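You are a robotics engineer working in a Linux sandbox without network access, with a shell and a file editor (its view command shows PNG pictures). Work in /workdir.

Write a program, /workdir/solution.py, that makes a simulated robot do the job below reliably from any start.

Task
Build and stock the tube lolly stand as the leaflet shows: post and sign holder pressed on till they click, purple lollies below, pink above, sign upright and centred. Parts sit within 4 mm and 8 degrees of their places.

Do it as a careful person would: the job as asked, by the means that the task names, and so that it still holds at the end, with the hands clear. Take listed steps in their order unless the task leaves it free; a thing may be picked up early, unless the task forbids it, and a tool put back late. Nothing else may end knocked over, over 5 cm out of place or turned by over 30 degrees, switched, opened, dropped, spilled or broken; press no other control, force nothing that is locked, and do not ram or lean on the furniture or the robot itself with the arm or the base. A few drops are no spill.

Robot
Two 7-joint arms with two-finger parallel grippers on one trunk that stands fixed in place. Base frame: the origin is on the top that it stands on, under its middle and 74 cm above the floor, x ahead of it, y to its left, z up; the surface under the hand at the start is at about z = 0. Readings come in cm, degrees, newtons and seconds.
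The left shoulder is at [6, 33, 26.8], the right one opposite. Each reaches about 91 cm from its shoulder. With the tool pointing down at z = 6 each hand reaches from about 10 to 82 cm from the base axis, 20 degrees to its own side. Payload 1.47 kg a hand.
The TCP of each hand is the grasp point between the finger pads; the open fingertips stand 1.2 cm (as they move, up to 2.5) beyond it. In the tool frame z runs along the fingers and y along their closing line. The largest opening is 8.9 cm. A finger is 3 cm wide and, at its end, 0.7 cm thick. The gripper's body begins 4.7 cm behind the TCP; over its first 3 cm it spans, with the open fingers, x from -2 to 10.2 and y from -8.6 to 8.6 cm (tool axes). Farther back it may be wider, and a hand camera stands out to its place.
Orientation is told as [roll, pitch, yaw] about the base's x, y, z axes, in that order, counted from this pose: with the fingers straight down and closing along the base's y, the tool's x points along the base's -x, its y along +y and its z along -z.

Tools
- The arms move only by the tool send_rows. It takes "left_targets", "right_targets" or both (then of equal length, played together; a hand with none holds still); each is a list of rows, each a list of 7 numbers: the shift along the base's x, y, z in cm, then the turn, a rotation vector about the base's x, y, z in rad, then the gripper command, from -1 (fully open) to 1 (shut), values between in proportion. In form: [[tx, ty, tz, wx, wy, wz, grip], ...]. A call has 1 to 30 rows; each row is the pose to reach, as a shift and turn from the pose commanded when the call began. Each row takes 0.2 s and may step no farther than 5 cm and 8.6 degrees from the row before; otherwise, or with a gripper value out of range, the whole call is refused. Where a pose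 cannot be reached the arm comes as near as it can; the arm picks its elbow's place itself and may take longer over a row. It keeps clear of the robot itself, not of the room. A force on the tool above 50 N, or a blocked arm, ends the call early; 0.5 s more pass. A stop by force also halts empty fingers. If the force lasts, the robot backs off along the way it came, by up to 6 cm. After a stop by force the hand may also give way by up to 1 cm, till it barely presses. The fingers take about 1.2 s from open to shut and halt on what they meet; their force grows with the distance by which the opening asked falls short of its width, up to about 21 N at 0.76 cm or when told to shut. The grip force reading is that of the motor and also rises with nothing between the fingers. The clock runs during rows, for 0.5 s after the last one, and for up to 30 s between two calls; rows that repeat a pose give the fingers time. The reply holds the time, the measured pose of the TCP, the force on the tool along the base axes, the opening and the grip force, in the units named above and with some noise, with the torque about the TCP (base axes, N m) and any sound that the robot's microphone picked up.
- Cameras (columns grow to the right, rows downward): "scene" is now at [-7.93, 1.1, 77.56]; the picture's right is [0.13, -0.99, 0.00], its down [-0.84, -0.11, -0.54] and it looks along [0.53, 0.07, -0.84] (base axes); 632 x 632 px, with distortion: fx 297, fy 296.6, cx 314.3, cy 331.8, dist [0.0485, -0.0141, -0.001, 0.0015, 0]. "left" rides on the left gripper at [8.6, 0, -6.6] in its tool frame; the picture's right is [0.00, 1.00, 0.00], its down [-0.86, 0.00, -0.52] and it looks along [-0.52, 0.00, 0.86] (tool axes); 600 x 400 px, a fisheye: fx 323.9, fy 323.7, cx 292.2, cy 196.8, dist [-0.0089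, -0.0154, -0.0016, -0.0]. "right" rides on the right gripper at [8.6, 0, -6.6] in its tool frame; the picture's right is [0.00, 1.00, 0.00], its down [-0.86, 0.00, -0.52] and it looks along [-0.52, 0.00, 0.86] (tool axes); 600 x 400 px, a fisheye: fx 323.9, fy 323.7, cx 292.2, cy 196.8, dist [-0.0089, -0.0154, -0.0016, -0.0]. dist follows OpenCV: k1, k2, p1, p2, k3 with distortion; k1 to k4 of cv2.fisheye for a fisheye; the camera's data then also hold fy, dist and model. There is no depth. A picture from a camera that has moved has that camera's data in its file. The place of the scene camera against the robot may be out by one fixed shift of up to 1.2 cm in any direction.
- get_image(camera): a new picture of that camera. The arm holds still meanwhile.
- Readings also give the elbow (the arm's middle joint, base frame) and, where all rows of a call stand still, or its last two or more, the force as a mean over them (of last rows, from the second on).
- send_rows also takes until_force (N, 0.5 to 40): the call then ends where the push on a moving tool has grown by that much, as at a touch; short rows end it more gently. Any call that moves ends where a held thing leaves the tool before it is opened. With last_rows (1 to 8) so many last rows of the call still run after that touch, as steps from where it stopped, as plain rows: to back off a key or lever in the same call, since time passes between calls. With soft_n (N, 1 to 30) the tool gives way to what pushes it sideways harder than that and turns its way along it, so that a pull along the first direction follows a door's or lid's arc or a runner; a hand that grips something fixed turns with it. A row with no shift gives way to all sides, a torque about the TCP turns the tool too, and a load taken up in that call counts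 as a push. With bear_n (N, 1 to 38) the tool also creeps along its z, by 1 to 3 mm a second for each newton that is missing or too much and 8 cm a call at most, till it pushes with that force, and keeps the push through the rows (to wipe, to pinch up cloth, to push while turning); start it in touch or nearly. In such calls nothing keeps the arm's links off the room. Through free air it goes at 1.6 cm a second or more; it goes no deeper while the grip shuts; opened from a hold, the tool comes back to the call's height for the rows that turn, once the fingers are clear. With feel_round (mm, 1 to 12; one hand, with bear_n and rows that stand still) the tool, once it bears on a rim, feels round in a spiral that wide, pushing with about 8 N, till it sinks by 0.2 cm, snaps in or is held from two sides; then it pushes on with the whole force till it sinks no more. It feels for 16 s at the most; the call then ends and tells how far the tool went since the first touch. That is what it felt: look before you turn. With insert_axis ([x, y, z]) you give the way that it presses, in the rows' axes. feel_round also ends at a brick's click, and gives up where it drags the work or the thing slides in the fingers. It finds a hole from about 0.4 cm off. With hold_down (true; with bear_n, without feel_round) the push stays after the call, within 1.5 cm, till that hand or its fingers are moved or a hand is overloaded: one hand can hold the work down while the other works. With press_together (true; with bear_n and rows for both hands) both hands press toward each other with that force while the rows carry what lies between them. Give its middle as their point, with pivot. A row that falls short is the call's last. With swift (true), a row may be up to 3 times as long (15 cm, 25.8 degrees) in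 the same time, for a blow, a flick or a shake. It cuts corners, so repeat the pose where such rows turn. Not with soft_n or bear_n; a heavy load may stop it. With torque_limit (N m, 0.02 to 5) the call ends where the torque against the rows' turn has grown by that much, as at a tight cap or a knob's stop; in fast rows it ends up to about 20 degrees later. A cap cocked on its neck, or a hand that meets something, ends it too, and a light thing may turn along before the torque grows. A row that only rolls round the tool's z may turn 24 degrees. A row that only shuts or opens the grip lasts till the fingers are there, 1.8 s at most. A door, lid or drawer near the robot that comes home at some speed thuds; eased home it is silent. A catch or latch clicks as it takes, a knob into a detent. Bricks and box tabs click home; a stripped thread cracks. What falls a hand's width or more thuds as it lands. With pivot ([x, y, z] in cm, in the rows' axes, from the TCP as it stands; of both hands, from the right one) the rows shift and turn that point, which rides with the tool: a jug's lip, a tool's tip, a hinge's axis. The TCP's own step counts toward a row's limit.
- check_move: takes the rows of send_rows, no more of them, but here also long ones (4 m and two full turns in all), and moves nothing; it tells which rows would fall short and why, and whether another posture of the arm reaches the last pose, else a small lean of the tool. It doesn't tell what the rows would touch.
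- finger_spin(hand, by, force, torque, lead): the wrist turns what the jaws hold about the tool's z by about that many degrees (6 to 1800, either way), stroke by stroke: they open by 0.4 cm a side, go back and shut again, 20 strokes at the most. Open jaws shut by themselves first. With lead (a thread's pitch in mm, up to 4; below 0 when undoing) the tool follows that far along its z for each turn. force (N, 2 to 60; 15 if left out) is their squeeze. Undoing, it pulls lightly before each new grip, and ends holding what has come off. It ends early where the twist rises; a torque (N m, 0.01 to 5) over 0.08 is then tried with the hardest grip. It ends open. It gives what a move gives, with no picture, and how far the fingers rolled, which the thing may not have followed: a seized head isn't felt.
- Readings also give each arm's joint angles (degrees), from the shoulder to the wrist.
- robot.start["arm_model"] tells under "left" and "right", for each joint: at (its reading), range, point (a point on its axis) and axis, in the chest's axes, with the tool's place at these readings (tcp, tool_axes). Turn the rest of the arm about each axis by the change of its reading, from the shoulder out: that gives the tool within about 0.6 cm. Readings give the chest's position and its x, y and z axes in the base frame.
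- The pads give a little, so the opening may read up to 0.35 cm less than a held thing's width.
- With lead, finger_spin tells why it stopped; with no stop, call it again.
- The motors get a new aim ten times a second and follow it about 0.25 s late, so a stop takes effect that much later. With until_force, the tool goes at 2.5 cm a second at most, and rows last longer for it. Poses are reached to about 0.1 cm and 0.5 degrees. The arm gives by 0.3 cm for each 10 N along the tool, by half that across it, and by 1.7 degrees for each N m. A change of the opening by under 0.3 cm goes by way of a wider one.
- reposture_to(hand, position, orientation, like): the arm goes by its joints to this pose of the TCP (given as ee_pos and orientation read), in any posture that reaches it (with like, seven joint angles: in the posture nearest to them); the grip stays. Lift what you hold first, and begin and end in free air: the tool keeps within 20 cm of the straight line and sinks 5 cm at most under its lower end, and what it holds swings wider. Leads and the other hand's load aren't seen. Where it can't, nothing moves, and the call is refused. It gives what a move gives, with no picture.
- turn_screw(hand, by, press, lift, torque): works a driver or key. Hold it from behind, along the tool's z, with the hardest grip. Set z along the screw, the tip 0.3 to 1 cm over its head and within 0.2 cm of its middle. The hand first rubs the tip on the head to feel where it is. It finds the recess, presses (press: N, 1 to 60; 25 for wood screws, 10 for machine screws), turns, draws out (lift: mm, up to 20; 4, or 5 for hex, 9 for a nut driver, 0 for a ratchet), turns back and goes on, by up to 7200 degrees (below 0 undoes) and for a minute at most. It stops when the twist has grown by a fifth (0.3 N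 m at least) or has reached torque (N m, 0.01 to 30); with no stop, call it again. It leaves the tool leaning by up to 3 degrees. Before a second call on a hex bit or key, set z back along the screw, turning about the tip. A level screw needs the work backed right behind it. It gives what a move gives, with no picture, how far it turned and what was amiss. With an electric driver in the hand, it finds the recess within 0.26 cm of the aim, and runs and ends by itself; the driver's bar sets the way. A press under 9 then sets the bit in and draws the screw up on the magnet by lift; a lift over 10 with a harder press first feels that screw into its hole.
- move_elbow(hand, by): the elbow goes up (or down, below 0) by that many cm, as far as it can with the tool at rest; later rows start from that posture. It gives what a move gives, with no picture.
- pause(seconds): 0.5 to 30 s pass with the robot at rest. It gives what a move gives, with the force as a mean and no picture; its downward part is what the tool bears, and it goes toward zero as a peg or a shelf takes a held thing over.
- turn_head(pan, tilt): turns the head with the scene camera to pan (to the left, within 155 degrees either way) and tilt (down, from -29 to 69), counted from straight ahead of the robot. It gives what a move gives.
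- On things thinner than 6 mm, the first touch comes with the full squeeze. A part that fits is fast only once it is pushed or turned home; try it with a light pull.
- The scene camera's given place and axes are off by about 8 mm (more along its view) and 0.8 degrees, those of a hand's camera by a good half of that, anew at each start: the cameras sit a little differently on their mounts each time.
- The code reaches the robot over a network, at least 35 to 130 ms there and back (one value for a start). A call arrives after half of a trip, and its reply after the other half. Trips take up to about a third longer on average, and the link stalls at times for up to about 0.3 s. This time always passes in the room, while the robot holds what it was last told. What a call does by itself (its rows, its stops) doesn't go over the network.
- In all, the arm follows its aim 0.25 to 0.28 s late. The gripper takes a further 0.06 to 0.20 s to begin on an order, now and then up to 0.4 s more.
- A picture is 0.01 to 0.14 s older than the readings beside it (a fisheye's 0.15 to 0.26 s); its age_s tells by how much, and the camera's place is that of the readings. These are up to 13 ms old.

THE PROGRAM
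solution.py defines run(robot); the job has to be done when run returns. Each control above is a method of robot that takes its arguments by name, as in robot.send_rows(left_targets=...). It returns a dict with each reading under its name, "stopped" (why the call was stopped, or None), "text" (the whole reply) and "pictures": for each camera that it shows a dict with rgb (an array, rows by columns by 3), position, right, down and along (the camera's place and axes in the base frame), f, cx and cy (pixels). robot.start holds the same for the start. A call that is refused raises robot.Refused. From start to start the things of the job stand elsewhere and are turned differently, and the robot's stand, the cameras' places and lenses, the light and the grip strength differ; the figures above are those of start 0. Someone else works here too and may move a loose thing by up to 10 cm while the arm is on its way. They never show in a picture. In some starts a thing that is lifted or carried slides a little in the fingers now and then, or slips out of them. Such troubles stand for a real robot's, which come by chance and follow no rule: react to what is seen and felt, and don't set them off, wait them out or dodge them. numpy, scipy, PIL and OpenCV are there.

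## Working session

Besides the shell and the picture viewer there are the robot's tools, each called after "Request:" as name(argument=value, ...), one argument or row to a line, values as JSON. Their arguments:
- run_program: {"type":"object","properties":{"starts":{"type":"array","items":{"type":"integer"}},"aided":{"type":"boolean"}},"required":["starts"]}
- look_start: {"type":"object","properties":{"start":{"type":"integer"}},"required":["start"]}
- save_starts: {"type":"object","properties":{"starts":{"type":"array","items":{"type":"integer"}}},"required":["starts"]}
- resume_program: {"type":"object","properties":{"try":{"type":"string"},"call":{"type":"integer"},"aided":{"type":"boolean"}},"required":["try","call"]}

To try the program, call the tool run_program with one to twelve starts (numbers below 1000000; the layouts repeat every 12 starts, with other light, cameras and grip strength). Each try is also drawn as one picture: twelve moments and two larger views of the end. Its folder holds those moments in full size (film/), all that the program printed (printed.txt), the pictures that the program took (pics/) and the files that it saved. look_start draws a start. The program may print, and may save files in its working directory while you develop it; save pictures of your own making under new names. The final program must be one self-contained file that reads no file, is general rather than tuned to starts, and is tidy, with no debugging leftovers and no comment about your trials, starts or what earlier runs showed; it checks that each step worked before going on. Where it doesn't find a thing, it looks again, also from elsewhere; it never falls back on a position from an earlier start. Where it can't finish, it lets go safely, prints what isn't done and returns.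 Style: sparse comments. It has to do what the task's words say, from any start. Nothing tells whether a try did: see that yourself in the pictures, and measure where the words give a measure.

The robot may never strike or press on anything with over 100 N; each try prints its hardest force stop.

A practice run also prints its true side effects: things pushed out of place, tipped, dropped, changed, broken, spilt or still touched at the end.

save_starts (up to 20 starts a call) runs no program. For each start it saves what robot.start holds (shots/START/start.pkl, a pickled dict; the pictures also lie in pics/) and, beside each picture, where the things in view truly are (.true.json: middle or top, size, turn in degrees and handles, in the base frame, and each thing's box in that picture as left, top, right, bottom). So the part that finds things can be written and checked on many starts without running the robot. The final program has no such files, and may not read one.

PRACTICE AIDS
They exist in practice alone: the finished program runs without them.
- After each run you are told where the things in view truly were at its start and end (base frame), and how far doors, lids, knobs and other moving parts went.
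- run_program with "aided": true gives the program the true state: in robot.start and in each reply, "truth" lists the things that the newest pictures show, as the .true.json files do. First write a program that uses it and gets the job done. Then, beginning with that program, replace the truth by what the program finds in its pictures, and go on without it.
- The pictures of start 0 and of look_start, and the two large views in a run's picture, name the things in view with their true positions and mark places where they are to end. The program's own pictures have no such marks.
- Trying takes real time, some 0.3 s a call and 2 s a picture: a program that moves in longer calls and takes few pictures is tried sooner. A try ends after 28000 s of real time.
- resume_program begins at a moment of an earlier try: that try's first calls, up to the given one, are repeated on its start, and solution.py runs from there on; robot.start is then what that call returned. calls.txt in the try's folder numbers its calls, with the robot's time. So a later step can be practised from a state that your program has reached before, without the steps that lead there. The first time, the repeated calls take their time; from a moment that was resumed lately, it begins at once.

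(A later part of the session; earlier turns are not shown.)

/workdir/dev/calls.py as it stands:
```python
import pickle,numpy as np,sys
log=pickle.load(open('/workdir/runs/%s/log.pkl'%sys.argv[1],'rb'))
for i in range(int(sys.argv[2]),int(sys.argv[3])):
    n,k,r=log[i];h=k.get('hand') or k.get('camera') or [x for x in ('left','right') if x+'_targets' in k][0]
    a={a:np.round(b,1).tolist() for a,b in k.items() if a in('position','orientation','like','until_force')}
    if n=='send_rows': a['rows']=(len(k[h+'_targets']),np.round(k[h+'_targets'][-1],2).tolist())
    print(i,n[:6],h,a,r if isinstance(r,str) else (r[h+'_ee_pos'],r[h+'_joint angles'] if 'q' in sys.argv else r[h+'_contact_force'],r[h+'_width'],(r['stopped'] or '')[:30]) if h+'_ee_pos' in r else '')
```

```bash
cd /workdir; cat src/g_job.py
```

```text
# ---------------------------------------------------------------- the job

# The leaflet's steps: the part, what it goes on, its places there, and how deep it enters.
STEPS = [("purple", "foot", [(*cup, 1.8) for cup in FOOT_CUPS], 1.4),
         ("post", "foot", [(0, 0, 2.0)], 1.8),
         ("tier", "foot", [(0, 0, 12.6)], 4.05),
         ("holder", "foot", [(0, 0, 15.06)], 1.6),
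         ("pink", "tier", [(*cup, 0.4) for cup in TIER_CUPS], 1.4),
         ("sign", "foot", [(0, 0, 21.35)], 1.5)]
SNAP_ON = ("post", "holder")
HOME_DEPTH = {"post": 1.8, "sign": 1.4}

# Views that cover the table: the spot looked at, and the camera's yaw, pitch and distance.
OUTLOOKS = {
    "left": [((24, 38, 0), 180, 5, 46), ((14, 46, 0), -140, 8, 44), ((40, 42, 0), -90, 12, 46), ((46, 16, 5), 20, 0, 46),
             ((38, 8, 0), -90, 5, 48), ((14, 15, 0), -130, 5, 46), ((22, 8, 0), 180, 5, 46)],
    "right": [((22, -32, 0), 180, 5, 46), ((40, -38, 0), -90, 0, 46), ((46, -12, 5), -20, 0, 46), ((36, -8, 0), 90, 5, 48),
              ((14, -16, 0), 165, -8, 50), ((22, -4, 0), 180, 5, 46)]}


class Seat:
    """A place for a part on another part, its base, or else on the table."""

    def __init__(self, table, kind, base, place, entry):
        self.table, self.kind, self.base, self.place, self.entry = table, kind, base, place, entry

    @property
    def pose(self):
        return self.table.one(self.base).pose @ self.place if self.base else self.place

    def holds(self, pose):
        return np.linalg.norm(apply(self.pose, 4 * UP) - apply(pose, 4 * UP)) < 0.33 and lean_of(pose) < 6


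class Job:
    PATIENCE = 14  # failed tries at one part

    def __init__(self, robot):
        self.link, self.table, self.homes, self.missing = Link(robot), Table(), {}, {}
        self.calibrated, self.centred, self.misses = False, False, 0
        self.arms = [Arm(self.link, hand, self.table) for hand in HANDS]
        self.arms[0].other, self.arms[1].other = self.arms[::-1]
        self.seats = [Seat(self.table, kind, base, frame(place), entry) for kind, base, places, entry in STEPS for place in places]

    def empty_seats(self):
        return [s for s in self.seats if all(p.seat is not s for p in self.table.parts)]

    def work(self):
        """Look, build, and look again, after a setback as at the end."""
        fewest = len(self.seats)
        for _ in range(24):
            try:
                self.take_stock(self.survey())
                if self.missing and self.misses < 3:
                    raise Setback(f"the {' and the '.join(self.missing)} could not be found")
                if self.centred and not self.empty_seats():
                    return
                while self.misses < self.PATIENCE and (seats := self.empty_seats()):
                    self.centred = False
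                    if not self.fill([s for s in seats if s.kind == seats[0].kind]):
                        self.misses += 1
                    elif len(seats) <= fewest:
                        self.misses, fewest = 0, len(seats) - 1
                if not self.empty_seats():
                    self.centre_sign()
            except (Setback, ValueError, cv2.error) as why:  # a fit without usable edges is a setback too
                print(f"Setback: {why}.")
                self.misses += 1
            if self.misses >= self.PATIENCE:
                return

    # ------------------------------------------------------------ looking

    def survey(self):
        """Pictures by each empty hand: the whole table, the next seat and where things went astray. From other sides after a miss."""
        swing, views = (0, 0, 30, -30, 55, -55)[self.misses % 6], []
        astray = [p for p in self.table.parts if p.lost] + sum(self.missing.values(), [])
        spots = [((*p.middle[:2], 3), side) for p in astray[:2] for side in (-45, 45)]
        spots += [(apply(s.pose, middle_of(s.kind)), 0) for s in self.empty_seats()[:1] if self.calibrated and self.table.all(s.base)]
        for arm in sorted(self.arms, key=lambda a: a.tool[2, 3]):
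            arm.park()
        for arm in [a for a in self.arms if not a.held] or self.arms:
            for spot, yaw, pitch, distance in OUTLOOKS[arm.hand]:
                if any(arm.try_travel(viewpoint(spot, y, pitch, distance), 1.0) for y in (yaw + swing, yaw)):
                    views.append(arm.look())
                    views[-1].learn_table()
            inward = -90 if arm.hand == "left" else 90
            for spot, side in spots:
                wishes = [(abs(off) / 30 + abs(pitch + 25) / 20 + far / 10, inward + side + swing + off, pitch, 28 + far)
                          for off in range(-90, 91, 15) for pitch in (0, -15, -25) for far in (0, 6, 14)]
                if take_viewpoint(arm, np.array(spot), wishes, [p for p in self.table.parts if gap(p.pose, frame(spot))[0] < 8]):
                    views.append(arm.look())
            arm.park()
        if not self.calibrated:
            self.table.bounds[:2] = [table_edge(views, side) or bound for side, bound in zip((-1, 1), self.table.bounds)]
        return views

    def searches(self, views):
        """One on the table, and one on the tier once that is up."""
        tiers = [tier.pose[:3, 3] for tier in self.table.all("tier") if tier.seat]
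        return [Search(views, (-10, self.table.bounds[0]), (70, self.table.bounds[1])),
                *(Search(views, at[:2] - 11, at[:2] + 11, at[2] + 0.4) for at in tiers)]

    def take_stock(self, views):
        """Confirm each part in its seat or where it was, and search for the rest."""
        table = self.table
        if not self.calibrated:
            self.calibrate_roughly(views)
        searches = self.searches(views)
        for kind, count in STOCK.items():
            old = [p for p in table.all(kind) if all(p is not arm.held for arm in self.arms)]
            table.parts = [p for p in table.parts if p not in old]
            for part in self.confirmed(searches[0], kind, old):
                if len(table.all(kind)) < count and all(differ(kind, part.pose, p.pose, 1.5, 180) for p in table.all(kind)):
                    table.parts.append(part)
            places = searches if kind in GRIPS else searches[:1]
            while len(table.all(kind)) < count and (fits := [fit for s in places if (fit := s.find(kind, table.solids()))]):
                table.parts.append(Part(kind, max(fits, key=lambda f: f.merit).pose))
            gone = [p for p in old if all(differ(kind, p.pose, q.pose, 1.5, 180) for q in table.all(kind))]
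            gone += self.missing.pop(kind, [])
            if len(table.all(kind)) < count:
                self.missing[kind] = gone
            if kind == "foot" and old and table.all(kind):
                table.move(old[0], table.one(kind).pose)
            if kind in ("sign", "block"):
                self.note_homes()
        if not self.calibrated:
            self.calibrate_closely(views)

    def note_homes(self):
        """A loose post or sign that stands in its block or rest can be put back there. Elsewhere the post stands lower or higher."""
        table = self.table
        for part in [p for p in table.parts if p.kind in HOME_DEPTH and not p.seat and lean_of(p.pose) < 1 and p.pose[2, 3] < 1]:
            if part.kind == "sign":
                table.parts = [p for p in table.parts if p.kind != "rest"] + [Part("rest", shifted(part.pose, -0.6 * UP))]
            elif table.all("block"):
                part.pose = shifted(part.pose, (floor_under(np.r_[part.pose[:2, 3], 1.7], table.solids([part])) - part.pose[2, 3]) * UP)
            if 0.5 < part.pose[2, 3] < 1:
                self.homes[part.kind] = Seat(table, part.kind, None, part.pose, HOME_DEPTH[part.kind])

    def confirmed(self, search, kind, old):
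        """The parts of a kind that the views show in seats, or where they last were."""
        others, waiting = self.table.solids(), {s.kind for s in self.empty_seats() if s.kind != kind}
        for index, seat in enumerate(self.seats):
            was = next((p for p in old if p.seat is seat), None)
            due = all(earlier.kind not in waiting for earlier in self.seats[:index])
            if seat.kind == kind and self.table.all(seat.base) and (was or due):
                pose = was.pose if was else seat.pose
                views = search.views_of(kind, pose)
                fit = views and fit_seated(views, kind, pose, others)
                if was and (kind in (*SNAP_ON, "tier") or not fit or fit.count < 25):
                    yield was
                elif was and fit.support > 0.15 and (kind == "sign" or seat.holds(news(fit, views, was, others))):
                    yield was
                elif fit and fit.support > 0.3:
                    yield Part(kind, fit.pose, seat if kind not in SNAP_ON and seat.holds(fit.pose) else None)
        for part in old:
            if not part.seat and not part.lost:
                views = search.views_of(kind, part.pose)
                fit = views and refit(views, kind, part.pose, others)
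                if fit and fit.support > 0.3:
                    yield Part(kind, news(fit, views, part, others))
                elif not fit or fit.count < 25:
                    yield part

    def calibrate_roughly(self, views):
        """The round plates of the foot and the tier tell how the cameras sit on their mounts."""
        search, plates = self.searches(views)[0], []
        for kind in ("foot", "tier"):
            share = search.share("teal", [s for plate in plates for s in plate.solids()])
            plates += [Part(kind + " plate", pose) for _, pose in search.guesses(kind, share, rests(kind, False), 1)]
        if len(plates) < 2:
            raise Setback("the foot and the tier were not both seen")
        calibrate(views, plates, (14, 8, 4))
        self.table.parts = [p for p in self.table.parts if p.kind != "unseen"]

    def calibrate_closely(self, views):
        foot, views = self.table.one("foot"), list(views)
        for arm in self.arms:
            for yaw in (0, 90, 180, 270):
                wishes = [(abs(swing) / 30 + abs(pitch - 5) / 20 + far / 5, yaw + swing, pitch, 22 + far)
                          for swing in (-30, -15, 0, 15, 30) for pitch in (-10, 5, 20) for far in (0, 5)]
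                if take_viewpoint(arm, foot.pose[:3, 3] + 2 * UP, wishes, [foot]):
                    views.append(arm.look())
            arm.park()
        plates = [foot, *self.table.all("tier")]
        calibrate(views, plates, (6, 3, 2), self.table.solids(plates))
        self.calibrated = True

    def sight_stand(self, views):
        """Refit the foot and the tier on it. A stand that is not where it was is a setback."""
        astray = []
        for base in self.table.all("foot") + [tier for tier in self.table.all("tier") if tier.seat]:
            others = self.table.solids([base])
            fit = fit_part(views, base.kind, base.pose, (0.25, 0.25, 0, 0, 0, 2), (8, 4, 2), others)
            if fit.support > 0.25:
                self.table.move(base, news(fit, views, base, others))
            astray.append(fit.support <= 0.25 and fit.count > 25)
        if all(astray):
            raise Setback("the stand is not where it was")

    def sight_hold(self, arm, views):
        """Refit how a part sits in the fingers, where it may have slid or swung. False if it does not show there."""
        part, others = arm.held, self.table.solids([arm.held])
        pads, kind, doubt = arm.tool @ frame((0, 0, fingertip(arm.width) - 1.2)), part.kind, (0.2, 0.03, 0.3, 0.3, 4, 0.3)
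        if kind in LOLLIES and lean_of(part.pose) < 30:
            pads, kind, doubt = frame(pads[:3, 3], part.pose[:3, :3]), "held " + kind, (0.08, 0.03, 0.3, 0.3, 1.2, 0.3)

        def fit_from(slide, swing, aside=0):
            pose = pads @ frame((aside, 0, 0), turn("y", swing)) @ inverse(pads) @ part.pose @ frame((0, 0, -slide))
            fit = fit_part(views, kind, pose, doubt, (8, 4, 2), others, pads)
            fit.merit = fit.support - 0.07 * bool(slide or swing or aside)
            return fit

        fits = [fit_from(*start) for start in ((0, 0), (0.5, 0), (1.1, 0), (0, -7), (0, 7))]
        if max(f.merit for f in fits) < 0.32:
            fits += [fit_from(*start) for start in itertools.product((-0.7, 0, 0.8, 1.7), (-15, 0, 15), (-1.6, -0.8, 0, 0.8, 1.6))]
        fit = max(fits, key=lambda f: f.merit)
        if fit.merit > 0.2:
            part.pose, arm.hold = fit.pose, inverse(arm.tool) @ fit.pose
        return fit.merit > 0.2 or fits[0].count < 25

    def call_witness(self, arm, seat):
        """The other hand comes to watch from the side, if it can, and best with the base as the background."""
        spot = seat.pose[:3, 3] + (seat.entry + 0.7) * UP
        facing = np.degrees(np.arctan2(arm.tool[1, 1], arm.tool[0, 1]))
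        inward = unit(seat.pose[:2, :2] @ -seat.place[:2, 3]) * (seat.kind in LOLLIES)
        wishes = [(abs(wrap(yaw - facing, 180)) / 30 + abs(pitch + 15) / 30 + far / 10 - inward @ turn("z", yaw)[:2, 0],
                   yaw, pitch, 22 + far) for yaw in range(0, 360, 15) for pitch in (0, -15, -25) for far in (0, 6, 12)]
        return take_viewpoint(arm.other, spot, wishes, [arm.held])

    # ------------------------------------------------------------ handling

    def fill(self, seats):
        """Bring one part to one of these seats. False if it only came a step nearer."""
        kind = seats[0].kind
        for arm in self.arms:
            arm.leeway = 0.25 if self.misses < 3 else 0.02
        arm = min((a for a in self.arms if a.held), key=lambda a: a.held.kind != kind, default=None)
        if not arm:
            loose = [p for p in self.table.all(kind) if not p.seat]
            if kind in SNAP_ON and any(self.press_on(part, seats[0]) for part in loose):
                return True
            for last_resort in (False, True):
                grasp = self.plan(loose, seats)
                if any(self.shove(part) for part in ([grasp.part] * (self.misses % 5 == 4) if grasp else loose)):
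                    return False
                if grasp or last_resort or not self.lift_obstacle(loose):
                    break
            if not grasp:
                raise Setback(f"no way was found to grasp the {kind} part" if loose else f"no {kind} part was found")
            if not self.pick(grasp):
                return False
            arm = grasp.arm
        if arm.held.kind == kind and self.place(arm, seats):
            return True
        if not self.place(arm, self.spare_seats(arm.held)):
            raise Setback(f"the {arm.held.kind} part could not be put down")
        return False

    def plan(self, parts, seats):
        """The best grasp that gets one of the parts into a seat, or else to where it can be taken anew."""
        arms, best = [a for a in self.arms if not a.held], None
        for direct in (True, False):
            for part in parts:
                if goals := [s.pose for s in (seats if direct else self.spare_seats(part))]:
< truncated lines 269-277 >
...  return False
        _, arm, start, shift = plan
        arm.other.make_way(start)
        arm.shunned.append(start)
        arm.open_to(0)
        if arm.travel(backed(start, 7)):
            arm.reach(backed(start, 4), within=0.2)
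            if not arm.glide(start, 0.5, until_force=3):
                arm.glide(shifted(start, shift), 0.5, until_force=4)
                part.pose = shifted(part.pose, unit(shift) * max(gap(arm.tool, start)[0] - 0.6, 0))
                arm.glide(shifted(arm.tool, -0.5 * unit(shift)))
            arm.reach(backed(arm.tool, 7), 1.5, 0.5)
        return True

    def lift_obstacle(self, parts):
        """One hand lifts a neighbour that leaves the other no room to grasp or push."""
        topmost = "pink" if any(tier.seat for tier in self.table.all("tier")) else "purple"
        free = [p for p in self.table.parts if p.kind in GRIPS and not p.lost and (not p.seat or p.kind == topmost)]
        pairs = [(np.linalg.norm(part.middle - other.middle), part, other) for part in parts for other in free if other is not part]
        for apart, part, obstacle in sorted(pairs, key=lambda p: p[0])[:4]:
            obstacle.lost = True
            costs = [grasp.total if (grasp := plan_grasp([arm.other], part, [part.pose]))
                     else 40 if apart < 10 and plan_shove([arm.other], part) else np.inf for arm in self.arms]
            obstacle.lost = False
            lifts = [(lift.total + cost, lift) for arm, cost in zip(self.arms, costs)
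                     if np.isfinite(cost) and (lift := plan_grasp([arm], obstacle, [obstacle.pose]))]
            if lifts:
                lift = min(lifts, key=lambda option: option[0])[1]
                lifted = self.pick(lift)
                lift.arm.park()
                return lifted
        return False

    def nearby(self, kind):
        """What comes between the fingers as a part goes on."""
        return self.table.all("post") if kind == "tier" else []

    def spare_seats(self, part):
        """Where a part can be put down to be taken anew: where it came from, or standing or lying in the clear."""
        kind, others = part.kind, self.table.solids([part, *(a.held for a in self.arms)])
        seats, outline = [self.homes[kind]] if kind in self.homes else [], outline_points(kind)
        attitudes = [] if kind in HOME_DEPTH else [turn("z", yaw) for yaw in ((0,) if kind in LOLLIES else (0, 90))]
        if kind in LYING_GRIPS and lean_of(part.pose) > 30:
            level = turn("y", 90) @ axes_along(part.pose[:3, 2], -UP).T @ part.pose[:3, :3]
            attitudes += [turn("z", yaw) @ level for yaw in range(0, 360, 60)]
        spots = np.mgrid[20:48:2, -40:44:2, 1:2].reshape(3, -1).T.astype(float)
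        merit = np.minimum(distance_to(others, spots), 10) - np.linalg.norm(spots - (32, 0, 1), axis=1) / 15
        for _ in range(6):
            spot = spots[merit.argmax()]
            merit[np.linalg.norm(spots - spot, axis=1) < 10] = -np.inf
            for rotation in attitudes:
                points = outline @ rotation.T
                pose = frame((*(spot - points.mean(0))[:2], -points[:, 2].min()), rotation)
                if distance_to(others, apply(pose, outline)).min() > 2:
                    seats.append(Seat(self.table, kind, None, pose, 0.0))
        goals = [s.pose for s in self.empty_seats() if s.kind == kind and self.table.all(s.base)]
        return [s for s in seats if goals and any(better_grasps(self.arms, Part(kind, s.pose), goals, self.nearby(kind), 7))] or seats

    def pick(self, grasp):
        """False if the grasp has to be planned anew, as there is no way to it or a closer look tells against it."""
        arm, part = grasp.arm, grasp.part
        aim = grasp.source @ grasp.pose
        arm.other.make_way(aim)
        arm.shunned.append(aim)  # till it has worked
        arm.open_to(grasp.opening)
        views = []
        for side in (-1, 1) if part.kind in ("sign", *SNAP_ON) or lean_of(part.pose) > 1 else ():
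            if any(arm.try_travel(aim @ frame((0, side * y, -z)), 1.0, room=1.0) for y, z in ((6, 9), (6, 14), (3, 9))):
                views.append(arm.look())
        if not arm.travel(backed(aim, 7)):
            return False
        views.append(arm.look())
        others = self.table.solids([part])
        if part.kind == "post":
            fit = best_spin(views, part.kind, grasp.source, others)
        else:
            near, far = (refit(views, part.kind, grasp.source, others, 0.5, reaches) for reaches in ((5, 3, 2), (16, 8, 4, 2)))
            fit = far if far.support > 1.1 * near.support else near
        if fit.support < 0.25 or fit.each[-1] < 0.2 and part.kind != "sign":
            part.lost = True
            raise Setback(f"the {part.kind} part is not where it was")
        part.pose, aim = fit.pose, fit.pose @ grasp.pose
        if np.isinf(pose_costs(arm, [aim], grasp.width, grasp.opening, [part])[0]) and differ(part.kind, fit.pose, grasp.source, 0.3, 4):
            arm.shunned.pop()
            return False
        short = arm.shortfall(aim)
        if short > (0.8 if part.kind in LOLLIES and lean_of(part.pose) < 30 else 0.3):
            return False
        aim = backed(aim, 1.2 * short)
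        try:
            self.seize(grasp, aim)
        except Setback:
            arm.open_to(grasp.opening)
            arm.glide(backed(aim, 7))
            raise
        arm.shunned.pop()
        return True

    @staticmethod
    def seize(grasp, aim):
        arm, part = grasp.arm, grasp.part
        arm.reach(backed(aim, 4), within=0.2)
        if not arm.glide(aim, 0.5, until_force=4):
            arm.reach(aim, 0.5, 0.2, until_force=4)
        elif gap(arm.tool, aim)[0] < 0.5:
            arm.glide(backed(arm.tool, 0.15))
        else:
            raise Setback(f"the fingers met something on their way to the {part.kind} part")
        arm.shut()
        if abs(arm.width - grasp.width) > 0.4 or arm.width < 0.05:
            raise Setback(f"the fingers shut to {arm.width:.1f} cm on the {part.kind} part")
        planned, seen = inverse(grasp.pose), inverse(arm.tool) @ part.pose
        arm.take(part, shifted(planned, (seen - planned)[:3, 3] * (1, 0, 1)))
        if arm.glide(shifted(arm.tool, 3.5 * UP), 0.5, until_force=10):
            raise Setback(f"the {part.kind} part did not come free")

    def place(self, arm, seats):
        """Put the held part into the seat that suits the hold best. False if none suits or it does not go in."""
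        part, snaps = arm.held, self.link.snaps

        def aim(height):
            return shifted(seat.pose @ likeness @ inverse(arm.hold), height * UP)

        near = self.nearby(part.kind)
        for _ in range(4):
            choices = [(*best_turn(arm, part.kind, [s.pose], inverse(arm.hold), arm.width, arm.width + 0.8, near), s) for s in seats]
            cost, pose, seat = min(choices, key=lambda c: c[0], default=(np.inf, None, None))
            if np.isinf(cost):
                return False
            likeness = inverse(seat.pose) @ pose
            headroom = arm.tool_gap(aim(seat.entry + 2.0), arm.hand_balls(), near)[0] > 0.2
            arm.shunned.append(aim(0))  # till the way there has proved free
            if arm.travel(aim(seat.entry + (2.0 if headroom else 0.7))):
                arm.shunned.pop()
                break
        else:
            return False
        watchers = [arm] + [arm.other] * (not arm.other.held and self.call_witness(arm, seat))
        for _ in range(5):
            self.line_up(arm, seat, watchers, aim)
            if self.push_home(arm, seat, watchers):
                break
            arm.glide(shifted(arm.tool, (seat.pose[2, 3] + seat.entry + 1.0 - part.pose[2, 3]) * UP), 0.5)
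        else:
            return False
        arm.open_to(arm.width + (0.6 if part.kind == "tier" else 0.9))
        part.pose, part.seat = seat.pose @ likeness, seat if seat in self.seats else None
        arm.reach(backed(arm.tool, 6), 1.5, 0.5)
        if part.seat and part.kind in SNAP_ON:
            if self.link.snaps == snaps:
                part.seat = None
                if not self.press_on(part, seat):
                    raise Setback(f"the {part.kind} did not click")
        elif part.seat:
            views, others = [a.look() for a in watchers], self.table.solids([part])
            fit = fit_seated(views, part.kind, part.pose, others)
            pose = news(fit, views, part, others)
            if fit.support < 0.2 and fit.count > 25 or part.kind in LOLLIES and not seat.holds(pose):
                part.seat = None
                raise Setback(f"the {part.kind} part does not show in its place")
            if part.kind == "tier":
                part.pose = pose
        return True

    def centre_sign(self):
        """The sign is loose in its slot: measure it from all sides, and pinch it upright and to the middle if it is off."""
        sign, holder = self.table.one("sign"), self.table.one("holder")
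        sign.pose = sign.seat.pose
        middle, facing = apply(sign.pose, 4.5 * UP), yaw_of(sign.pose) + 90
        for _ in range(3):
            views = []
            for arm in sorted(self.arms, key=lambda a: gap(a.tool, sign.pose)[0]):
                for side in (-40, 40):
                    wishes = [(abs(swing) / 15 + abs(pitch + 15) / 30 + far / 10, facing + back + side + swing, pitch, 24 + far)
                              for back in (0, 180) for swing in (-15, 0, 15) for pitch in (0, -15, -25) for far in (0, 6)]
                    if take_viewpoint(arm, middle, wishes, [sign]):
                        views.append(arm.look())
                arm.park()
            fit = views and fit_part(views, "sign", sign.pose, (0.3, 0.15, 0.1, 3, 1, 2), (8, 4, 2), self.table.solids([sign]))
            if not fit or fit.support < 0.25:
                raise Setback("the sign could not be measured")
            slot = fit_part(views, "holder", holder.pose, (0.15, 0.15, 0.1, 0, 0, 0), (4, 2), self.table.solids([holder])).pose
            off = apply(inverse(shifted(sign.pose, (slot - holder.pose)[:3, 3])) @ fit.pose, 4.5 * UP)[:2]
            if np.linalg.norm(off * (1, 0.8)) < 0.16 or not (grasp := plan_grasp(self.arms, sign, [sign.pose])):
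                break
            arm, grip = grasp.arm, grasp.source @ grasp.pose
            arm.open_to(grasp.opening)
            if not arm.travel(backed(grip, 7)):
                break
            arm.reach(shifted(grip, off[0] * sign.pose[:3, 0]), 0.5, 0.1, until_force=4)
            arm.shut()
            arm.reach(grip, 0.1, 0.1, until_force=4)
            arm.open_to(grasp.opening)
            arm.reach(backed(grip, 6), 1.5, 0.5)
        self.centred = True

    def line_up(self, arm, seat, watchers, aim):
        """Bring the held part just above its seat, till a look no longer changes the aim much."""
        for _ in range(3):
            place, hold = aim(0) @ arm.hold, arm.hold
            views = [a.look() for a in watchers]
            if seat.base:
                self.sight_stand(views)
            self.sight_hold(arm, views)
            goal = aim(seat.entry + 0.5)
            for _ in range(3):
                miss = (goal @ arm.hold - arm.held.pose)[:3, 3]
                if np.linalg.norm(miss * (1, 1, 0.5)) > 0.13 or gap(arm.tool, goal)[1] > 1:
                    if stopped := arm.glide(goal, 0.6, **({"until_force": 4} if miss[2] < -0.5 else {})):
                        raise Setback(f"the {arm.held.kind} part met something: {stopped}")
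            if gap(place, aim(0) @ arm.hold)[0] < 0.35 and gap(hold, arm.hold)[0] < 0.35:
                return

    def push_home(self, arm, seat, watchers):
        """Feel for the opening and, once the part has entered, press it home."""
        part, snaps = arm.held, self.link.snaps
        snap_on = part.kind in SNAP_ON and seat in self.seats

        def height():
            return part.pose[2, 3] - seat.pose[2, 3]

        def sink(rows):
            before = height()
            arm.bear(4, rows)
            if 0.15 < height() < before - 0.1:
                sink(8)

        if not seat.entry:
            arm.bear(2, 12)
            return height() < 0.8
        sink(5 + int(6 * seat.entry))
        if height() > (seat.entry - 0.5 if snap_on else 0.45):
            arm.bear(8 if snap_on else 4, 3, feel_round=5)
            sink(8)
        if not snap_on:
            return height() < 0.6
        for force in (15, 22):
            if height() < seat.entry - 0.1 and (self.link.snaps == snaps or force == 15):
                arm.bear(force, 10)
        if self.link.snaps > snaps:
            return True
        seen = height() < 0.8 and self.sight_hold(arm, [a.look() for a in watchers])
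        return seen and height() < 0.8 and np.linalg.norm((part.pose - seat.pose)[:2, 3]) < 0.4

    def press_on(self, part, seat):
        """Press with shut fingers on a part that stands loose in its seat. It is home if it clicks or is that low already."""
        off = (part.pose - seat.pose)[:3, 3]
        if np.linalg.norm(off[:2]) > 0.5 or abs(off[2]) > seat.entry or lean_of(part.pose) > 8:
            return False
        top = outline_points(part.kind)[:, 2].max() + fingertip(0)
        over, places = frame((top + 1.5) * UP, tool_axes(0)), [part.pose, part.pose @ upright(0, 0, 0, 90)]
        options = [(*best_turn(a, part.kind, places, over, 0, 2, [part]), a) for a in self.arms if not a.held]
        cost, pose, arm = min(options, key=lambda option: option[0])
        arm.open_to(2)
        if np.isinf(cost) or not arm.travel(shifted(pose @ over, 3 * UP)):
            return False
        snaps = self.link.snaps
        arm.shut()
        arm.glide(shifted(pose @ over, -2.5 * UP), 0.5, until_force=4)
        if abs(arm.tool[2, 3] - top - seat.pose[2, 3] - seat.entry / 2) < seat.entry / 2 + 0.4:
            arm.bear(25, 12)
            if self.link.snaps > snaps or abs(arm.tool[2, 3] - top - seat.pose[2, 3]) < 0.3:
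                part.pose, part.seat = seat.pose, seat
        arm.reach(shifted(pose @ over, 3 * UP), within=0.5)
        return bool(part.seat)

    def finish(self):
        """Leave nothing in the fingers and the hands clear, and tell what is not done."""
        for arm in self.arms:
            try:
                if arm.held and not self.place(arm, self.spare_seats(arm.held)):
                    arm.glide(shifted(arm.tool, -arm.tool[2, 3] * UP), 0.5, until_force=3)
                    arm.open_to(arm.width + 1.0)
                arm.park()
            except Setback as why:
                print(f"Could not clear the {arm.hand} hand, as {why}.")
        left = [seat.kind for seat in self.empty_seats()] + ["centring the sign"] * (not self.centred)
        print("Not done: " + ", ".join(left) if left else "The stand is built and stocked.")


def run(robot):
    job = Job(robot)
    job.work()
    job.finish()
```

```bash
cd /workdir; cat src/f_plan.py src/b_parts.py
```

```text
# ---------------------------------------------------------------- choosing grasps

# Height of the gripped spot, how far the fingertips go past it, the width there, and how the jaws stand to the part.
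ACROSS, SIDEWAYS, ENDWISE = np.eye(3), turn("z", 90), turn("x", 90)
GRIPS = {
    "post": [(12.2, 1.3, 0.83, ACROSS), (7.6, 1.0, 2.06, ACROSS), (7.6, 1.0, 2.06, SIDEWAYS)],
    "tier": [(1.9, 0.8, 2.05, ACROSS)],
    "holder": [(6.9, 1.3, 1.4, ACROSS), (6.9, 1.3, 4.0, SIDEWAYS)],
    "sign": [(7.6, 1.4, 0.3, ACROSS)],
} | dict.fromkeys(LOLLIES, [(6.6, 1.3, 2.12, ACROSS)])
LYING_GRIPS = {
    "post": [(12.6, 1.3, 1.25, SIDEWAYS), *((z, 1.0, 2.06, turn("z", yaw)) for z in (8.3, 5.0) for yaw in range(0, 180, 30))],
    "holder": [(3.9, 0.6, 1.3, SIDEWAYS), (3.9, 0.6, 1.3, ACROSS), (0.9, 0.6, 2.05, SIDEWAYS), (0.9, 0.6, 1.6, ACROSS)],
} | dict.fromkeys(LOLLIES, [(4.0, 1.3, 2.12, ACROSS), (1.2, 1.3, 2.12, ACROSS), (4.0, 0.9, 8.0, ENDWISE)])


class Grasp:
    """A way for one arm to take a part: the tool's pose in the part's frame, and the openings."""

    def __init__(self, arm, kind, grip, pitch, depth, cost, aside=0.0, slack=1.6):
        height, _, self.width, jaws = grip
        axes = jaws @ tool_axes(0, pitch)
        self.arm, self.kind, self.cost = arm, kind, cost
        self.pose = frame(height * UP + axes[:, 2] * (depth - fingertip(self.width)) + aside * jaws[:, 0], axes)
        self.opening = min(self.width + (0.6 if kind == "tier" else slack), Arm.WIDEST)

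    def is_flush(self):
        """Whether the pads shut on the gripped spot, and not on something wider beside it."""
        pads = np.mgrid[-1.6:1.6:17j, -1:1:2j, -4:0.1:22j].reshape(3, -1).T * (1, self.width / 2 + 0.1, 1) + fingertip(self.width) * UP
        return distance_to(SHAPES[self.kind], apply(self.pose, pads)).min() > 0


def grasps_of(arm, part):
    """A lying part is gripped aslant so that it can be stood up, or else from above."""
    kind = part.kind
    lying = kind in LYING_GRIPS and lean_of(part.pose) > 30
    for rank, grip in enumerate(GRIPS[kind] + (LYING_GRIPS[kind] if lying else [])):
        if not lying:
            for pitch in (0, -15, 15, -30, 30, -45, 45, -60, 60):
                for less, aside in [(0, 0), (0.6, 0)] + [(0.3, 0.8), (0, 4.1)][:bool(pitch) * (1 + (kind == "sign"))]:
                    cost = abs(pitch) / 15 + 0.2 * (pitch > 0) + 3 * rank + 2 * less + 2.4 * bool(aside)
                    yield Grasp(arm, kind, grip, pitch, grip[1] - less, cost, aside * np.sign(pitch), 0.9 if less == 0.3 else 1.6)
        elif grip[3] is ENDWISE:
            yield from (Grasp(arm, kind, grip, 0, grip[1], 12 + abs(aside), aside) for aside in (0, -1.0, 1.0))
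        else:
            for pitch in (-45, 45, -30, 30, -60, 60, -90, 90, -120, 120):
                cos, sin = np.abs(turn("z", pitch)[:2, 0])
                for less, slack in ((0, 1.6), (0.45, 1.6), (0.75, 1.6), (0.75, 0.7)):
                    cost = abs(abs(pitch) - 45) / 30 + min(rank, 2) + 3 * less + 3 * (1.6 - slack)
                    yield Grasp(arm, kind, grip, pitch, (1.3 - 1.5 * cos) / sin + less, cost, less * (1 + sin) * np.sign(pitch), slack)


def likenesses(kind):
    """Turns that leave a part as it is."""
    return [upright(0, 0, 0, yaw) for yaw in range(0, 360, 15 if kind in LOLLIES else 180)]


def pose_costs(arm, poses, width, opening, near, gone=()):
    """What speaks against each tool pose: little room on the way in and out, joints near their limits, or a failure there.

    The parts in `near` may come between the fingers; those in `gone` will have left their places."""
    balls, but = gripper_balls(opening), (*near, *gone)
    costs = np.full(len(poses), np.inf)
    gaps = np.array([8.0 * (p[2, 2] < -0.2 and (apply(p, balls[:, :3])[:, 2] - 1.25 * balls[:, 3]).min() > -0.05) for p in poses])
    own = [s for part in near for s in part.solids()]
    for by, jaws in ((0, balls), (0, gripper_balls(width)), (2, balls), (5, balls)):
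        alive = np.nonzero(gaps > arm.leeway)[0]
        if len(alive):
            gaps[alive] = np.minimum(gaps[alive], arm.tool_gap([backed(poses[i], by) for i in alive], jaws, but, -8))
    alive = [i for i in np.nonzero(gaps > arm.leeway)[0]
             if least_gap(own, apply(poses[i], balls[:, :3])[None], balls[:, 3] + 0.3 * (balls[:, 3] > 0.9))[0] > 0.05]
    if len(alive):
        ways = [[poses[i], backed(poses[i], 7), shifted(poses[i], 7 * UP)] for i in alive]
        q, fine = arm.chain.solve(ways)
        room = arm.link_gap(q, balls, arm.other.aside()).reshape(-1, 3).min(1)
        q, fine = q.reshape(-1, 3, 7), fine.reshape(-1, 3).all(1)
        fine &= (room > 0.1) & (np.ptp(q, axis=1).max(1) < 45)
        slack = np.minimum(q - arm.chain.limits[:, 0], arm.chain.limits[:, 1] - q).min((1, 2))
        roll, wrist = np.abs(q[..., 6]).max(1), np.abs(q[..., 5]).min(1)
        strain = ramp(-slack, -15, -5) + 2 * ramp(roll, 140, 170) + roll / 400 + 2 * ramp(-wrist, -30, -8)
        strain += 3 * ramp(np.abs(q[:, 0, 0]), 100, 140)
        strain += [6 * arm.failures_near(poses[i]) for i in alive]
        crowding = 4 * ramp(-gaps[alive], -1.5, -0.25) + ramp(-gaps[alive], -4, -1.5) + 2 * ramp(-room, -4, -0.5) + 4 * ramp(-room, -1, 0)
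        stretch = np.linalg.norm([poses[i][:2, 3] - arm.chain.shoulder[:2] for i in alive], axis=1)
        across = -np.sign(arm.chain.shoulder[1]) * np.array([poses[i][1, 3] for i in alive])
        costs[alive] = np.where(fine, strain + crowding + 2 * ramp(stretch, 45, 75) + 3 * ramp(across, 3, 33), np.inf)
    return costs


def best_turn(arm, kind, places, in_part, width, opening, near, gone=()):
    """The cheapest of the tool poses that hold a part at one of `places`: its cost, and the part's pose."""
    turned = [place @ same for place in places for same in likenesses(kind)]
    costs = pose_costs(arm, [t @ in_part for t in turned], width, opening, near, gone)
    return costs.min(), turned[costs.argmin()]


def better_grasps(arms, part, goals, support=(), least=np.inf):
    """Ever cheaper grasps, from below `least`, that suit both where a part is and where it has to go."""
    for grasp in sorted((g for arm in arms for g in grasps_of(arm, part) if g.is_flush()), key=lambda g: g.cost):
        if grasp.cost >= least:
            break
        cost, source = best_turn(grasp.arm, part.kind, [part.pose], grasp.pose, grasp.width, grasp.opening, [part])
        if grasp.cost + cost < least:
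            cost += best_turn(grasp.arm, part.kind, goals, grasp.pose, grasp.width, grasp.width + 0.8, support, [part])[0]
            if grasp.cost + cost < least:
                least = grasp.cost + cost
                grasp.part, grasp.source, grasp.total = part, source, least
                yield grasp


def plan_grasp(*wishes):
    return min(better_grasps(*wishes), key=lambda grasp: grasp.total, default=None)


def plan_shove(arms, part):
    """A push along a lying part, to where it can be grasped or at least away from the stand: cost, arm, first tool pose and shift."""
    if part.kind not in LYING_GRIPS or lean_of(part.pose) < 60:
        return None
    here, table, tips = part.pose, arms[0].table, gripper_balls(0)[:, :3][gripper_balls(0)[:, 3] < 0.5]
    points, others = apply(here, outline_points(part.kind)), table.solids([part]) + table.walls()
    axis, outward, options = unit(here[:3, 2] * (1, 1, 0)), part.middle - table.one("foot").middle, []
    for way in (axis, -axis):
        lane = frame(points.mean(0) + way * ((points - points.mean(0)) @ way).min(), np.c_[way, np.cross(UP, way), UP])
        starts = []
        for yaw, pitch, roll, aside, rise in np.random.default_rng(0).uniform(-1, 1, (6000, 5)) * (180, 60, 35, 0.9, 0.35):
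            axes = tool_axes(yaw, pitch) @ turn("x", roll)
            x, y, z = (tips @ axes.T).T
            if np.hypot(y - y.mean() + aside, z - z.min() + rise)[x > x.max() - 0.7].min() < 0.7:
                starts.append(lane @ frame((-1.0 - x.max(), aside - y.mean(), rise - z.min()), axes))
        leans = np.array([180 - lean_of(start) for start in starts])
        costs = [leans / 15 + pose_costs(arm, starts, 0, 0, [part]) for arm in arms]
        for length in (3, 6, 9, 12, 16):
            if min(distance_to(others, points + way * t).min() for t in np.linspace(0, length, 9)) < -0.3:
                break
            part.pose = shifted(here, way * length)
            grasp = plan_grasp(arms, part, [part.pose])
            part.pose = here
            for arm, cost in zip(arms, costs):
                alive = np.nonzero(np.isfinite(cost))[0]
                cost[alive] += pose_costs(arm, [shifted(starts[i], way * (length + 0.6)) for i in alive], 0, 0, [], [part]) / 3
                if np.isfinite(cost.min()) and (grasp or way @ outward > -1 and np.linalg.norm(outward) < 16):
                    total = cost.min() + (grasp.total if grasp else 30) - min(length, 9)
                    options.append((total, arm, starts[cost.argmin()], way * (length + 0.6)))
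    return min(options, key=lambda option: option[0], default=None)


def take_viewpoint(arm, target, wishes, but=()):
    """Go to the best of the wishes (cost, yaw, pitch, distance) that is free and has a clear sight of the target, if any."""
    wishes = np.array(wishes, float)
    poses = np.array([viewpoint(target, *w[1:]) for w in wishes])
    balls = arm.hand_balls()
    q, fine = arm.chain.solve(poses)
    room = np.minimum(arm.tool_gap(poses, balls), arm.link_gap(q, balls))
    eyes = poses[:, :3, :3] @ CAMERA_AT + poses[:, :3, 3]
    sight = target + unit(eyes - target)[:, None] * np.linspace(3.0, wishes[:, 3] - 6, 12).T[..., None]
    centres, radii = arm.other.body()
    clear = (cdist(sight.reshape(-1, 3), centres) - radii).min(1).reshape(len(q), -1).min(1)
    clear = np.minimum(clear, least_gap(arm.table.solids(but) + arm.table.columns + TRUNK, sight, np.zeros(12)))
    costs = wishes[:, 0] + 4 * ramp(-clear, -1.2, 0) + 2 * ramp(-room, -4, -2) + np.abs(q - arm.joints).max(1) / 250
    costs += 2 * ramp(-np.abs(q[:, 5]), -25, -8)
    fine &= (room > 2) & (np.abs(q[:, 0]) < 100)
    return any(arm.try_travel(pose, 1.0) for pose in [poses[i] for i in np.argsort(costs) if fine[i]][:3])


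# ---------------------------------------------------------------- the things

LOLLIES = ("purple", "pink")
FIXTURES = ("leaflet", "tray", "block")
STOCK = {"leaflet": 1, "foot": 1, "tier": 1, "post": 1, "sign": 1, "tray": 2, "block": 1, "purple": 4, "pink": 4, "holder": 1}
FOOT_CUPS = [6.6 * turn("z", a)[:2, 0] for a in (0, 90, 180, 270)]
TIER_CUPS = [4.1 * turn("z", a)[:2, 0] for a in (45, 135, 225, 315)]


def cups(places, bottom, top):
    return [s for x, y in places
            for s in (cylinder(1.41, bottom, top, "teal", x, y), cylinder(1.2, top, top + 0.004, "hole", x, y))]


def lolly(colour, wrapper=None):
    return [cylinder(1.07, 5.25, 8.0, colour, bevel=0.07), cylinder(1.07, 0.0, 5.25, wrapper)]


SHAPES = {
    "foot": [cylinder(8.5, 0, 1.8, "teal"), box(2.64, 2.23, 1.8, 3.8, "teal"), box(1.68, 1.18, 3.8, 3.804, "hole")]
    + cups(FOOT_CUPS, 1.8, 3.2),
    "tier": [cylinder(5.66, 0, 0.4, "teal"), box(2.46, 2.05, 0.4, 2.4, "teal"), box(1.34, 0.88, 2.4, 2.404, "hole")]
    + cups(TIER_CUPS, 0.4, 1.8),
    "post": [box(1.6, 1.1, 0, 1.8, "teal"), cylinder(1.2, 1.8, 2.7, "teal"), cylinder(1.03, 2.7, 10.3, "teal"),
             cylinder(1.3, 10.3, 10.6, "teal"), box(1.25, 0.83, 10.6, 14.65, "teal")],
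    "holder": [box(2.0, 1.6, 0, 1.97, "cream"), cylinder(0.6, 1.97, 5.8, "cream"), box(4.0, 1.18, 5.8, 7.8, "cream")],
    "sign": [box(11, 0.004, *span, "teal", y=y) for span in ((4.02, 9), (0, 2.0)) for y in (-0.15, 0.15)] + [box(11, 0.296, 0, 9)],
    "purple": lolly("purple"),
    "pink": lolly("pink"),
    "leaflet": [Solid(frame((7.0, 0, 13.3), turn("y", 27.8)), (0.15, 21, 15), False, "paper")],
    "tray": [box(13.75, 13.75, 0, 0.4, "wood")]
    + [box(13.75, 0.4, 0.4, 2.2, "wood", y=6.68).moved(upright(0, 0, 0, yaw)) for yaw in (0, 90, 180, 270)],
    "block": [box(13, 6, 0, 0.8, "wood"), box(3.7, 3.3, 0.8, 2.6, "wood", x=-3.5), box(1.2, 0.8, 0.8, 2.3, "wood", x=3.5)],
    "rest": [box(8, 5, 0, 0.6, "wood"), box(8, 2.0, 0.6, 2.0, "wood")],
    "unseen": [box(200, 200, 0, 17), box(60, 200, 0, 27, x=76)],
}
SHAPES |= {kind + " plate": SHAPES[kind][:1] for kind in ("foot", "tier")} | {"held " + kind: lolly(kind, "any") for kind in LOLLIES}


@functools.cache
def outline_points(kind):
    points = np.vstack([s.edges(np.array([40.0, 3, 5]), 1.5)[0] for s in SHAPES[kind] if s.paint != "hole"])
    return points[np.unique(np.round(points / 0.8), axis=0, return_index=True)[1]]


class Part:
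    def __init__(self, kind, pose, seat=None):
        self.kind, self.pose, self.seat, self.lost = kind, pose, seat, False

    @property
    def middle(self):
        return apply(self.pose, outline_points(self.kind).mean(0))

    def solids(self):
        return [s.moved(self.pose) for s in SHAPES[self.kind] if s.paint != "hole"]


TRUNK = [cylinder(4.8, 0, 5.5), cylinder(3.6, 5.5, 9), box(17.5, 5.4, 8.6, 11, x=-1.9),
         rod((-1, 0, 10), (-13, 0, 70), 2.0), box(14, 16, 66, 86, x=-10)]


def finger_solids(tool, width):
    tip, half = fingertip(width), width / 2
    return [s.moved(tool) for side in (-1, 1) for s in (
        box(3.1, 0.7, tip - 4.3, tip, y=side * (half + 0.35)),
        box(2.0, 0.6, tip - 4.3, tip - 1.0, y=side * (half + 1.0)),
        box(2.8, 2.0, tip - 5.6, tip - 3.7, y=side * (half + 1.0)),
        box(2.8, 5.0, -6.5, tip - 4.9, y=side * (half + 2.5)))]
```

```bash
cd /workdir; cat dev/at.py; sed -n 262,282p src/g_job.py; python3 dev/calls.py 065_start179 296 323 | cut -c1-220
```

```text
import sys;sys.argv=['x']
__name__='m'
exec(open('/workdir/dev/restock.py').read())
def at(run,call):
    marks=pickle.load(open('/workdir/runs/%s/marks.pkl'%run,'rb'));log=pickle.load(open('/workdir/runs/%s/log.pkl'%run,'rb'))
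    J=job_at(run,[m for m in marks if m[0]<=call][-1],log)
    F=Fake(0);F.start=J.link.state;F.st=dict(F.start);F.C={h:Chain(F.start,h) for h in HANDS}
    for arm in J.arms: F.put(arm.hand,arm.chain.solve(arm.rest)[0][0])
    J.link.state=F.st;J.link.robot=F
    return J

    def plan(self, parts, seats):
        """The best grasp that gets one of the parts into a seat, or else to where it can be taken anew."""
        arms, best = [a for a in self.arms if not a.held], None
        for direct in (True, False):
            for part in parts:
                if goals := [s.pose for s in (seats if direct else self.spare_seats(part))]:
                    best = plan_grasp(arms, part, goals, self.nearby(part.kind), best.total if best else np.inf) or best
            if best and best.arm.failures_near(best.source @ best.pose) < 2:
                break
        return best

    def shove(self, part):
        """Push a lying part out of a tight place. False if there is no way to."""
        if not (plan := plan_shove([a for a in self.arms if not a.held], part)):
            return False
        _, arm, start, shift = plan
        arm.other.make_way(start)
        arm.shunned.append(start)
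        arm.open_to(0)
        if arm.travel(backed(start, 7)):
296 send_r left {'until_force': 4, 'rows': (13, [-6.29, -1.32, 0.02, 0.0, -0.0, -0.0, 1.0])} ([27.18, -3.54, 3.57], [0.1, -0.4, 0.5], 0.0, '')
297 send_r left {'rows': (1, [0.49, 0.09, 0.0, 0.0, 0.0, 0.0, 1.0])} ([27.71, -3.44, 3.55], [-0.5, 0.3, 0.0], 0.0, '')
298 send_r left {'rows': (5, [2.96, -1.99, 6.03, 0.0, 0.0, 0.0, 1.0])} ([30.67, -5.35, 9.55], [-0.6, -0.5, -0.6], 0.0, '')
299 send_r left {'rows': (2, [0.0, 0.0, 4.0, 0.0, 0.0, 0.0, 1.0])} ([30.55, -5.44, 13.43], [-0.4, -0.5, -0.2], 0.0, '')
300 repost left {'position': [41.0, 33.0, 40.0], 'orientation': [-0.0, 0.0, -180.0], 'like': [0.0, -22.9, 0.0, 111.1, -0.0, 91.8, 0.0]} ([41.0, 32.91, 40.03], [-0.2, 0.2, -0.1], 0.0, '')
301 send_r left {'rows': (2, [0.0, 0.0, 0.0, 0.0, 0.0, 0.0, -1.0])} ([40.95, 33.0, 40.01], [0.1, 0.3, 0.4], 8.87, '')
302 send_r right {'rows': (2, [0.0, 0.0, 0.0, 0.0, 0.0, 0.0, 0.66])} ([41.03, -33.0, 39.96], [-0.8, -0.4, -0.5], 1.55, '')
303 send_r left {'rows': (4, [2.96, 0.02, 8.93, -0.0, 0.12, 0.0, -1.0])} ([44.3, 33.19, 48.85], [0.6, 0.2, -0.4], 8.87, '')
304 repost left {'position': [45.6, 33.4, 41.3], 'orientation': [1.4, -18.7, 179.6], 'like': [160.0, -4.0, -160.0, 80.0, 0.0, 115.0, 0.0]} ([45.63, 33.38, 41.35], [-0.7, 1.2, -0.5], 8.87, '')
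305 repost left {'position': [43.9, 33.0, 48.9], 'orientation': [0.0, -7.0, 180.0], 'like': [0.0, -4.0, 0.0, 76.0, 0.0, 115.0, 0.0]} ([43.97, 33.08, 48.93], [-0.4, -0.2, 0.2], 8.87, '')
306 send_r left {'until_force': 8, 'rows': (4, [-2.97, -0.07, -8.93, -0.0, -0.13, 0.0, -1.0])} ([41.13, 33.05, 40.29], [-0.2, 0.0, 0.0], 8.87, '')
307 send_r right {'rows': (2, [0.0, 0.0, 0.0, 0.0, 0.0, 0.0, 0.66])} ([41.03, -33.0, 39.96], [-0.5, 0.0, -0.7], 1.55, '')
308 send_r left {'rows': (4, [2.78, -0.04, 8.63, -0.0, 0.13, -0.0, -1.0])} ([43.56, 32.85, 48.66], [0.5, 0.0, -1.1], 8.87, '')
309 repost left {'position': [45.6, 33.4, 41.3], 'orientation': [1.4, -18.7, 179.6], 'like': [160.0, -4.0, -160.0, 80.0, 0.0, 115.0, 0.0]} ([45.63, 33.38, 41.36], [0.7, 0.1, 0.3], 8.87, '')
310 repost left {'position': [43.9, 33.0, 48.9], 'orientation': [0.0, -7.0, 180.0], 'like': [0.0, -4.0, 0.0, 76.0, 0.0, 115.0, 0.0]} ([43.92, 33.01, 48.93], [-0.1, 0.3, 0.7], 8.87, '')
311 send_r left {'until_force': 8, 'rows': (4, [-2.92, 0.0, -8.93, 0.0, -0.12, 0.01, -1.0])} ([40.85, 32.72, 40.14], [0.8, 0.3, -1.0], 8.87, '')
312 send_r right {'rows': (2, [0.0, 0.0, 0.0, 0.0, 0.0, 0.0, 0.66])} ([41.03, -33.0, 39.96], [-0.9, 0.0, -0.4], 1.55, '')
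313 send_r left {'rows': (4, [3.05, 0.28, 8.76, -0.01, 0.12, -0.01, -1.0])} ([44.16, 33.4, 48.87], [0.3, 1.4, -0.2], 8.87, '')
314 repost left {'position': [45.6, 33.4, 41.3], 'orientation': [1.4, -18.7, 179.6], 'like': [160.0, -4.0, -160.0, 80.0, 0.0, 115.0, 0.0]} ([45.63, 33.4, 41.31], [1.0, 0.4, -0.4], 8.87, '')
315 repost left {'position': [43.9, 33.0, 48.9], 'orientation': [0.0, -7.0, 180.0], 'like': [0.0, -4.0, 0.0, 76.0, 0.0, 115.0, 0.0]} ([43.94, 33.01, 48.93], [-0.2, -0.4, 0.7], 8.87, '')
316 send_r left {'until_force': 8, 'rows': (4, [-2.94, 0.0, -8.93, 0.0, -0.12, -0.0, -1.0])} ([41.04, 33.02, 40.31], [0.5, 0.7, 0.5], 8.87, '')
317 send_r right {'rows': (2, [0.0, 0.0, 0.0, 0.0, 0.0, 0.0, 0.66])} ([41.03, -33.0, 39.96], [-0.2, -0.5, 0.4], 1.55, '')
318 send_r left {'rows': (4, [2.86, -0.01, 8.63, -0.0, 0.12, -0.0, -1.0])} ([43.84, 33.08, 48.68], [-0.8, 0.2, -0.7], 8.87, '')
319 repost left {'position': [45.6, 33.4, 41.3], 'orientation': [1.4, -18.7, 179.6], 'like': [160.0, -4.0, -160.0, 80.0, 0.0, 115.0, 0.0]} ([45.64, 33.42, 41.33], [0.9, -0.2, -0.9], 8.87, '')
320 repost left {'position': [43.9, 33.0, 48.9], 'orientation': [0.0, -7.0, 180.0], 'like': [0.0, -4.0, 0.0, 76.0, 0.0, 115.0, 0.0]} ([43.92, 33.01, 48.94], [0.3, 0.5, 0.7], 8.87, '')
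321 send_r left {'until_force': 8, 'rows': (4, [-2.92, 0.0, -8.94, 0.01, -0.12, 0.0, -1.0])} ([40.93, 32.81, 39.86], [-0.4, -0.5, -0.5], 8.87, '')
322 send_r right {'rows': (2, [0.0, 0.0, 0.0, 0.0, 0.0, 0.0, -1.0])} ([41.03, -33.0, 39.95], [0.2, 0.0, 0.1], 8.85, '')
```

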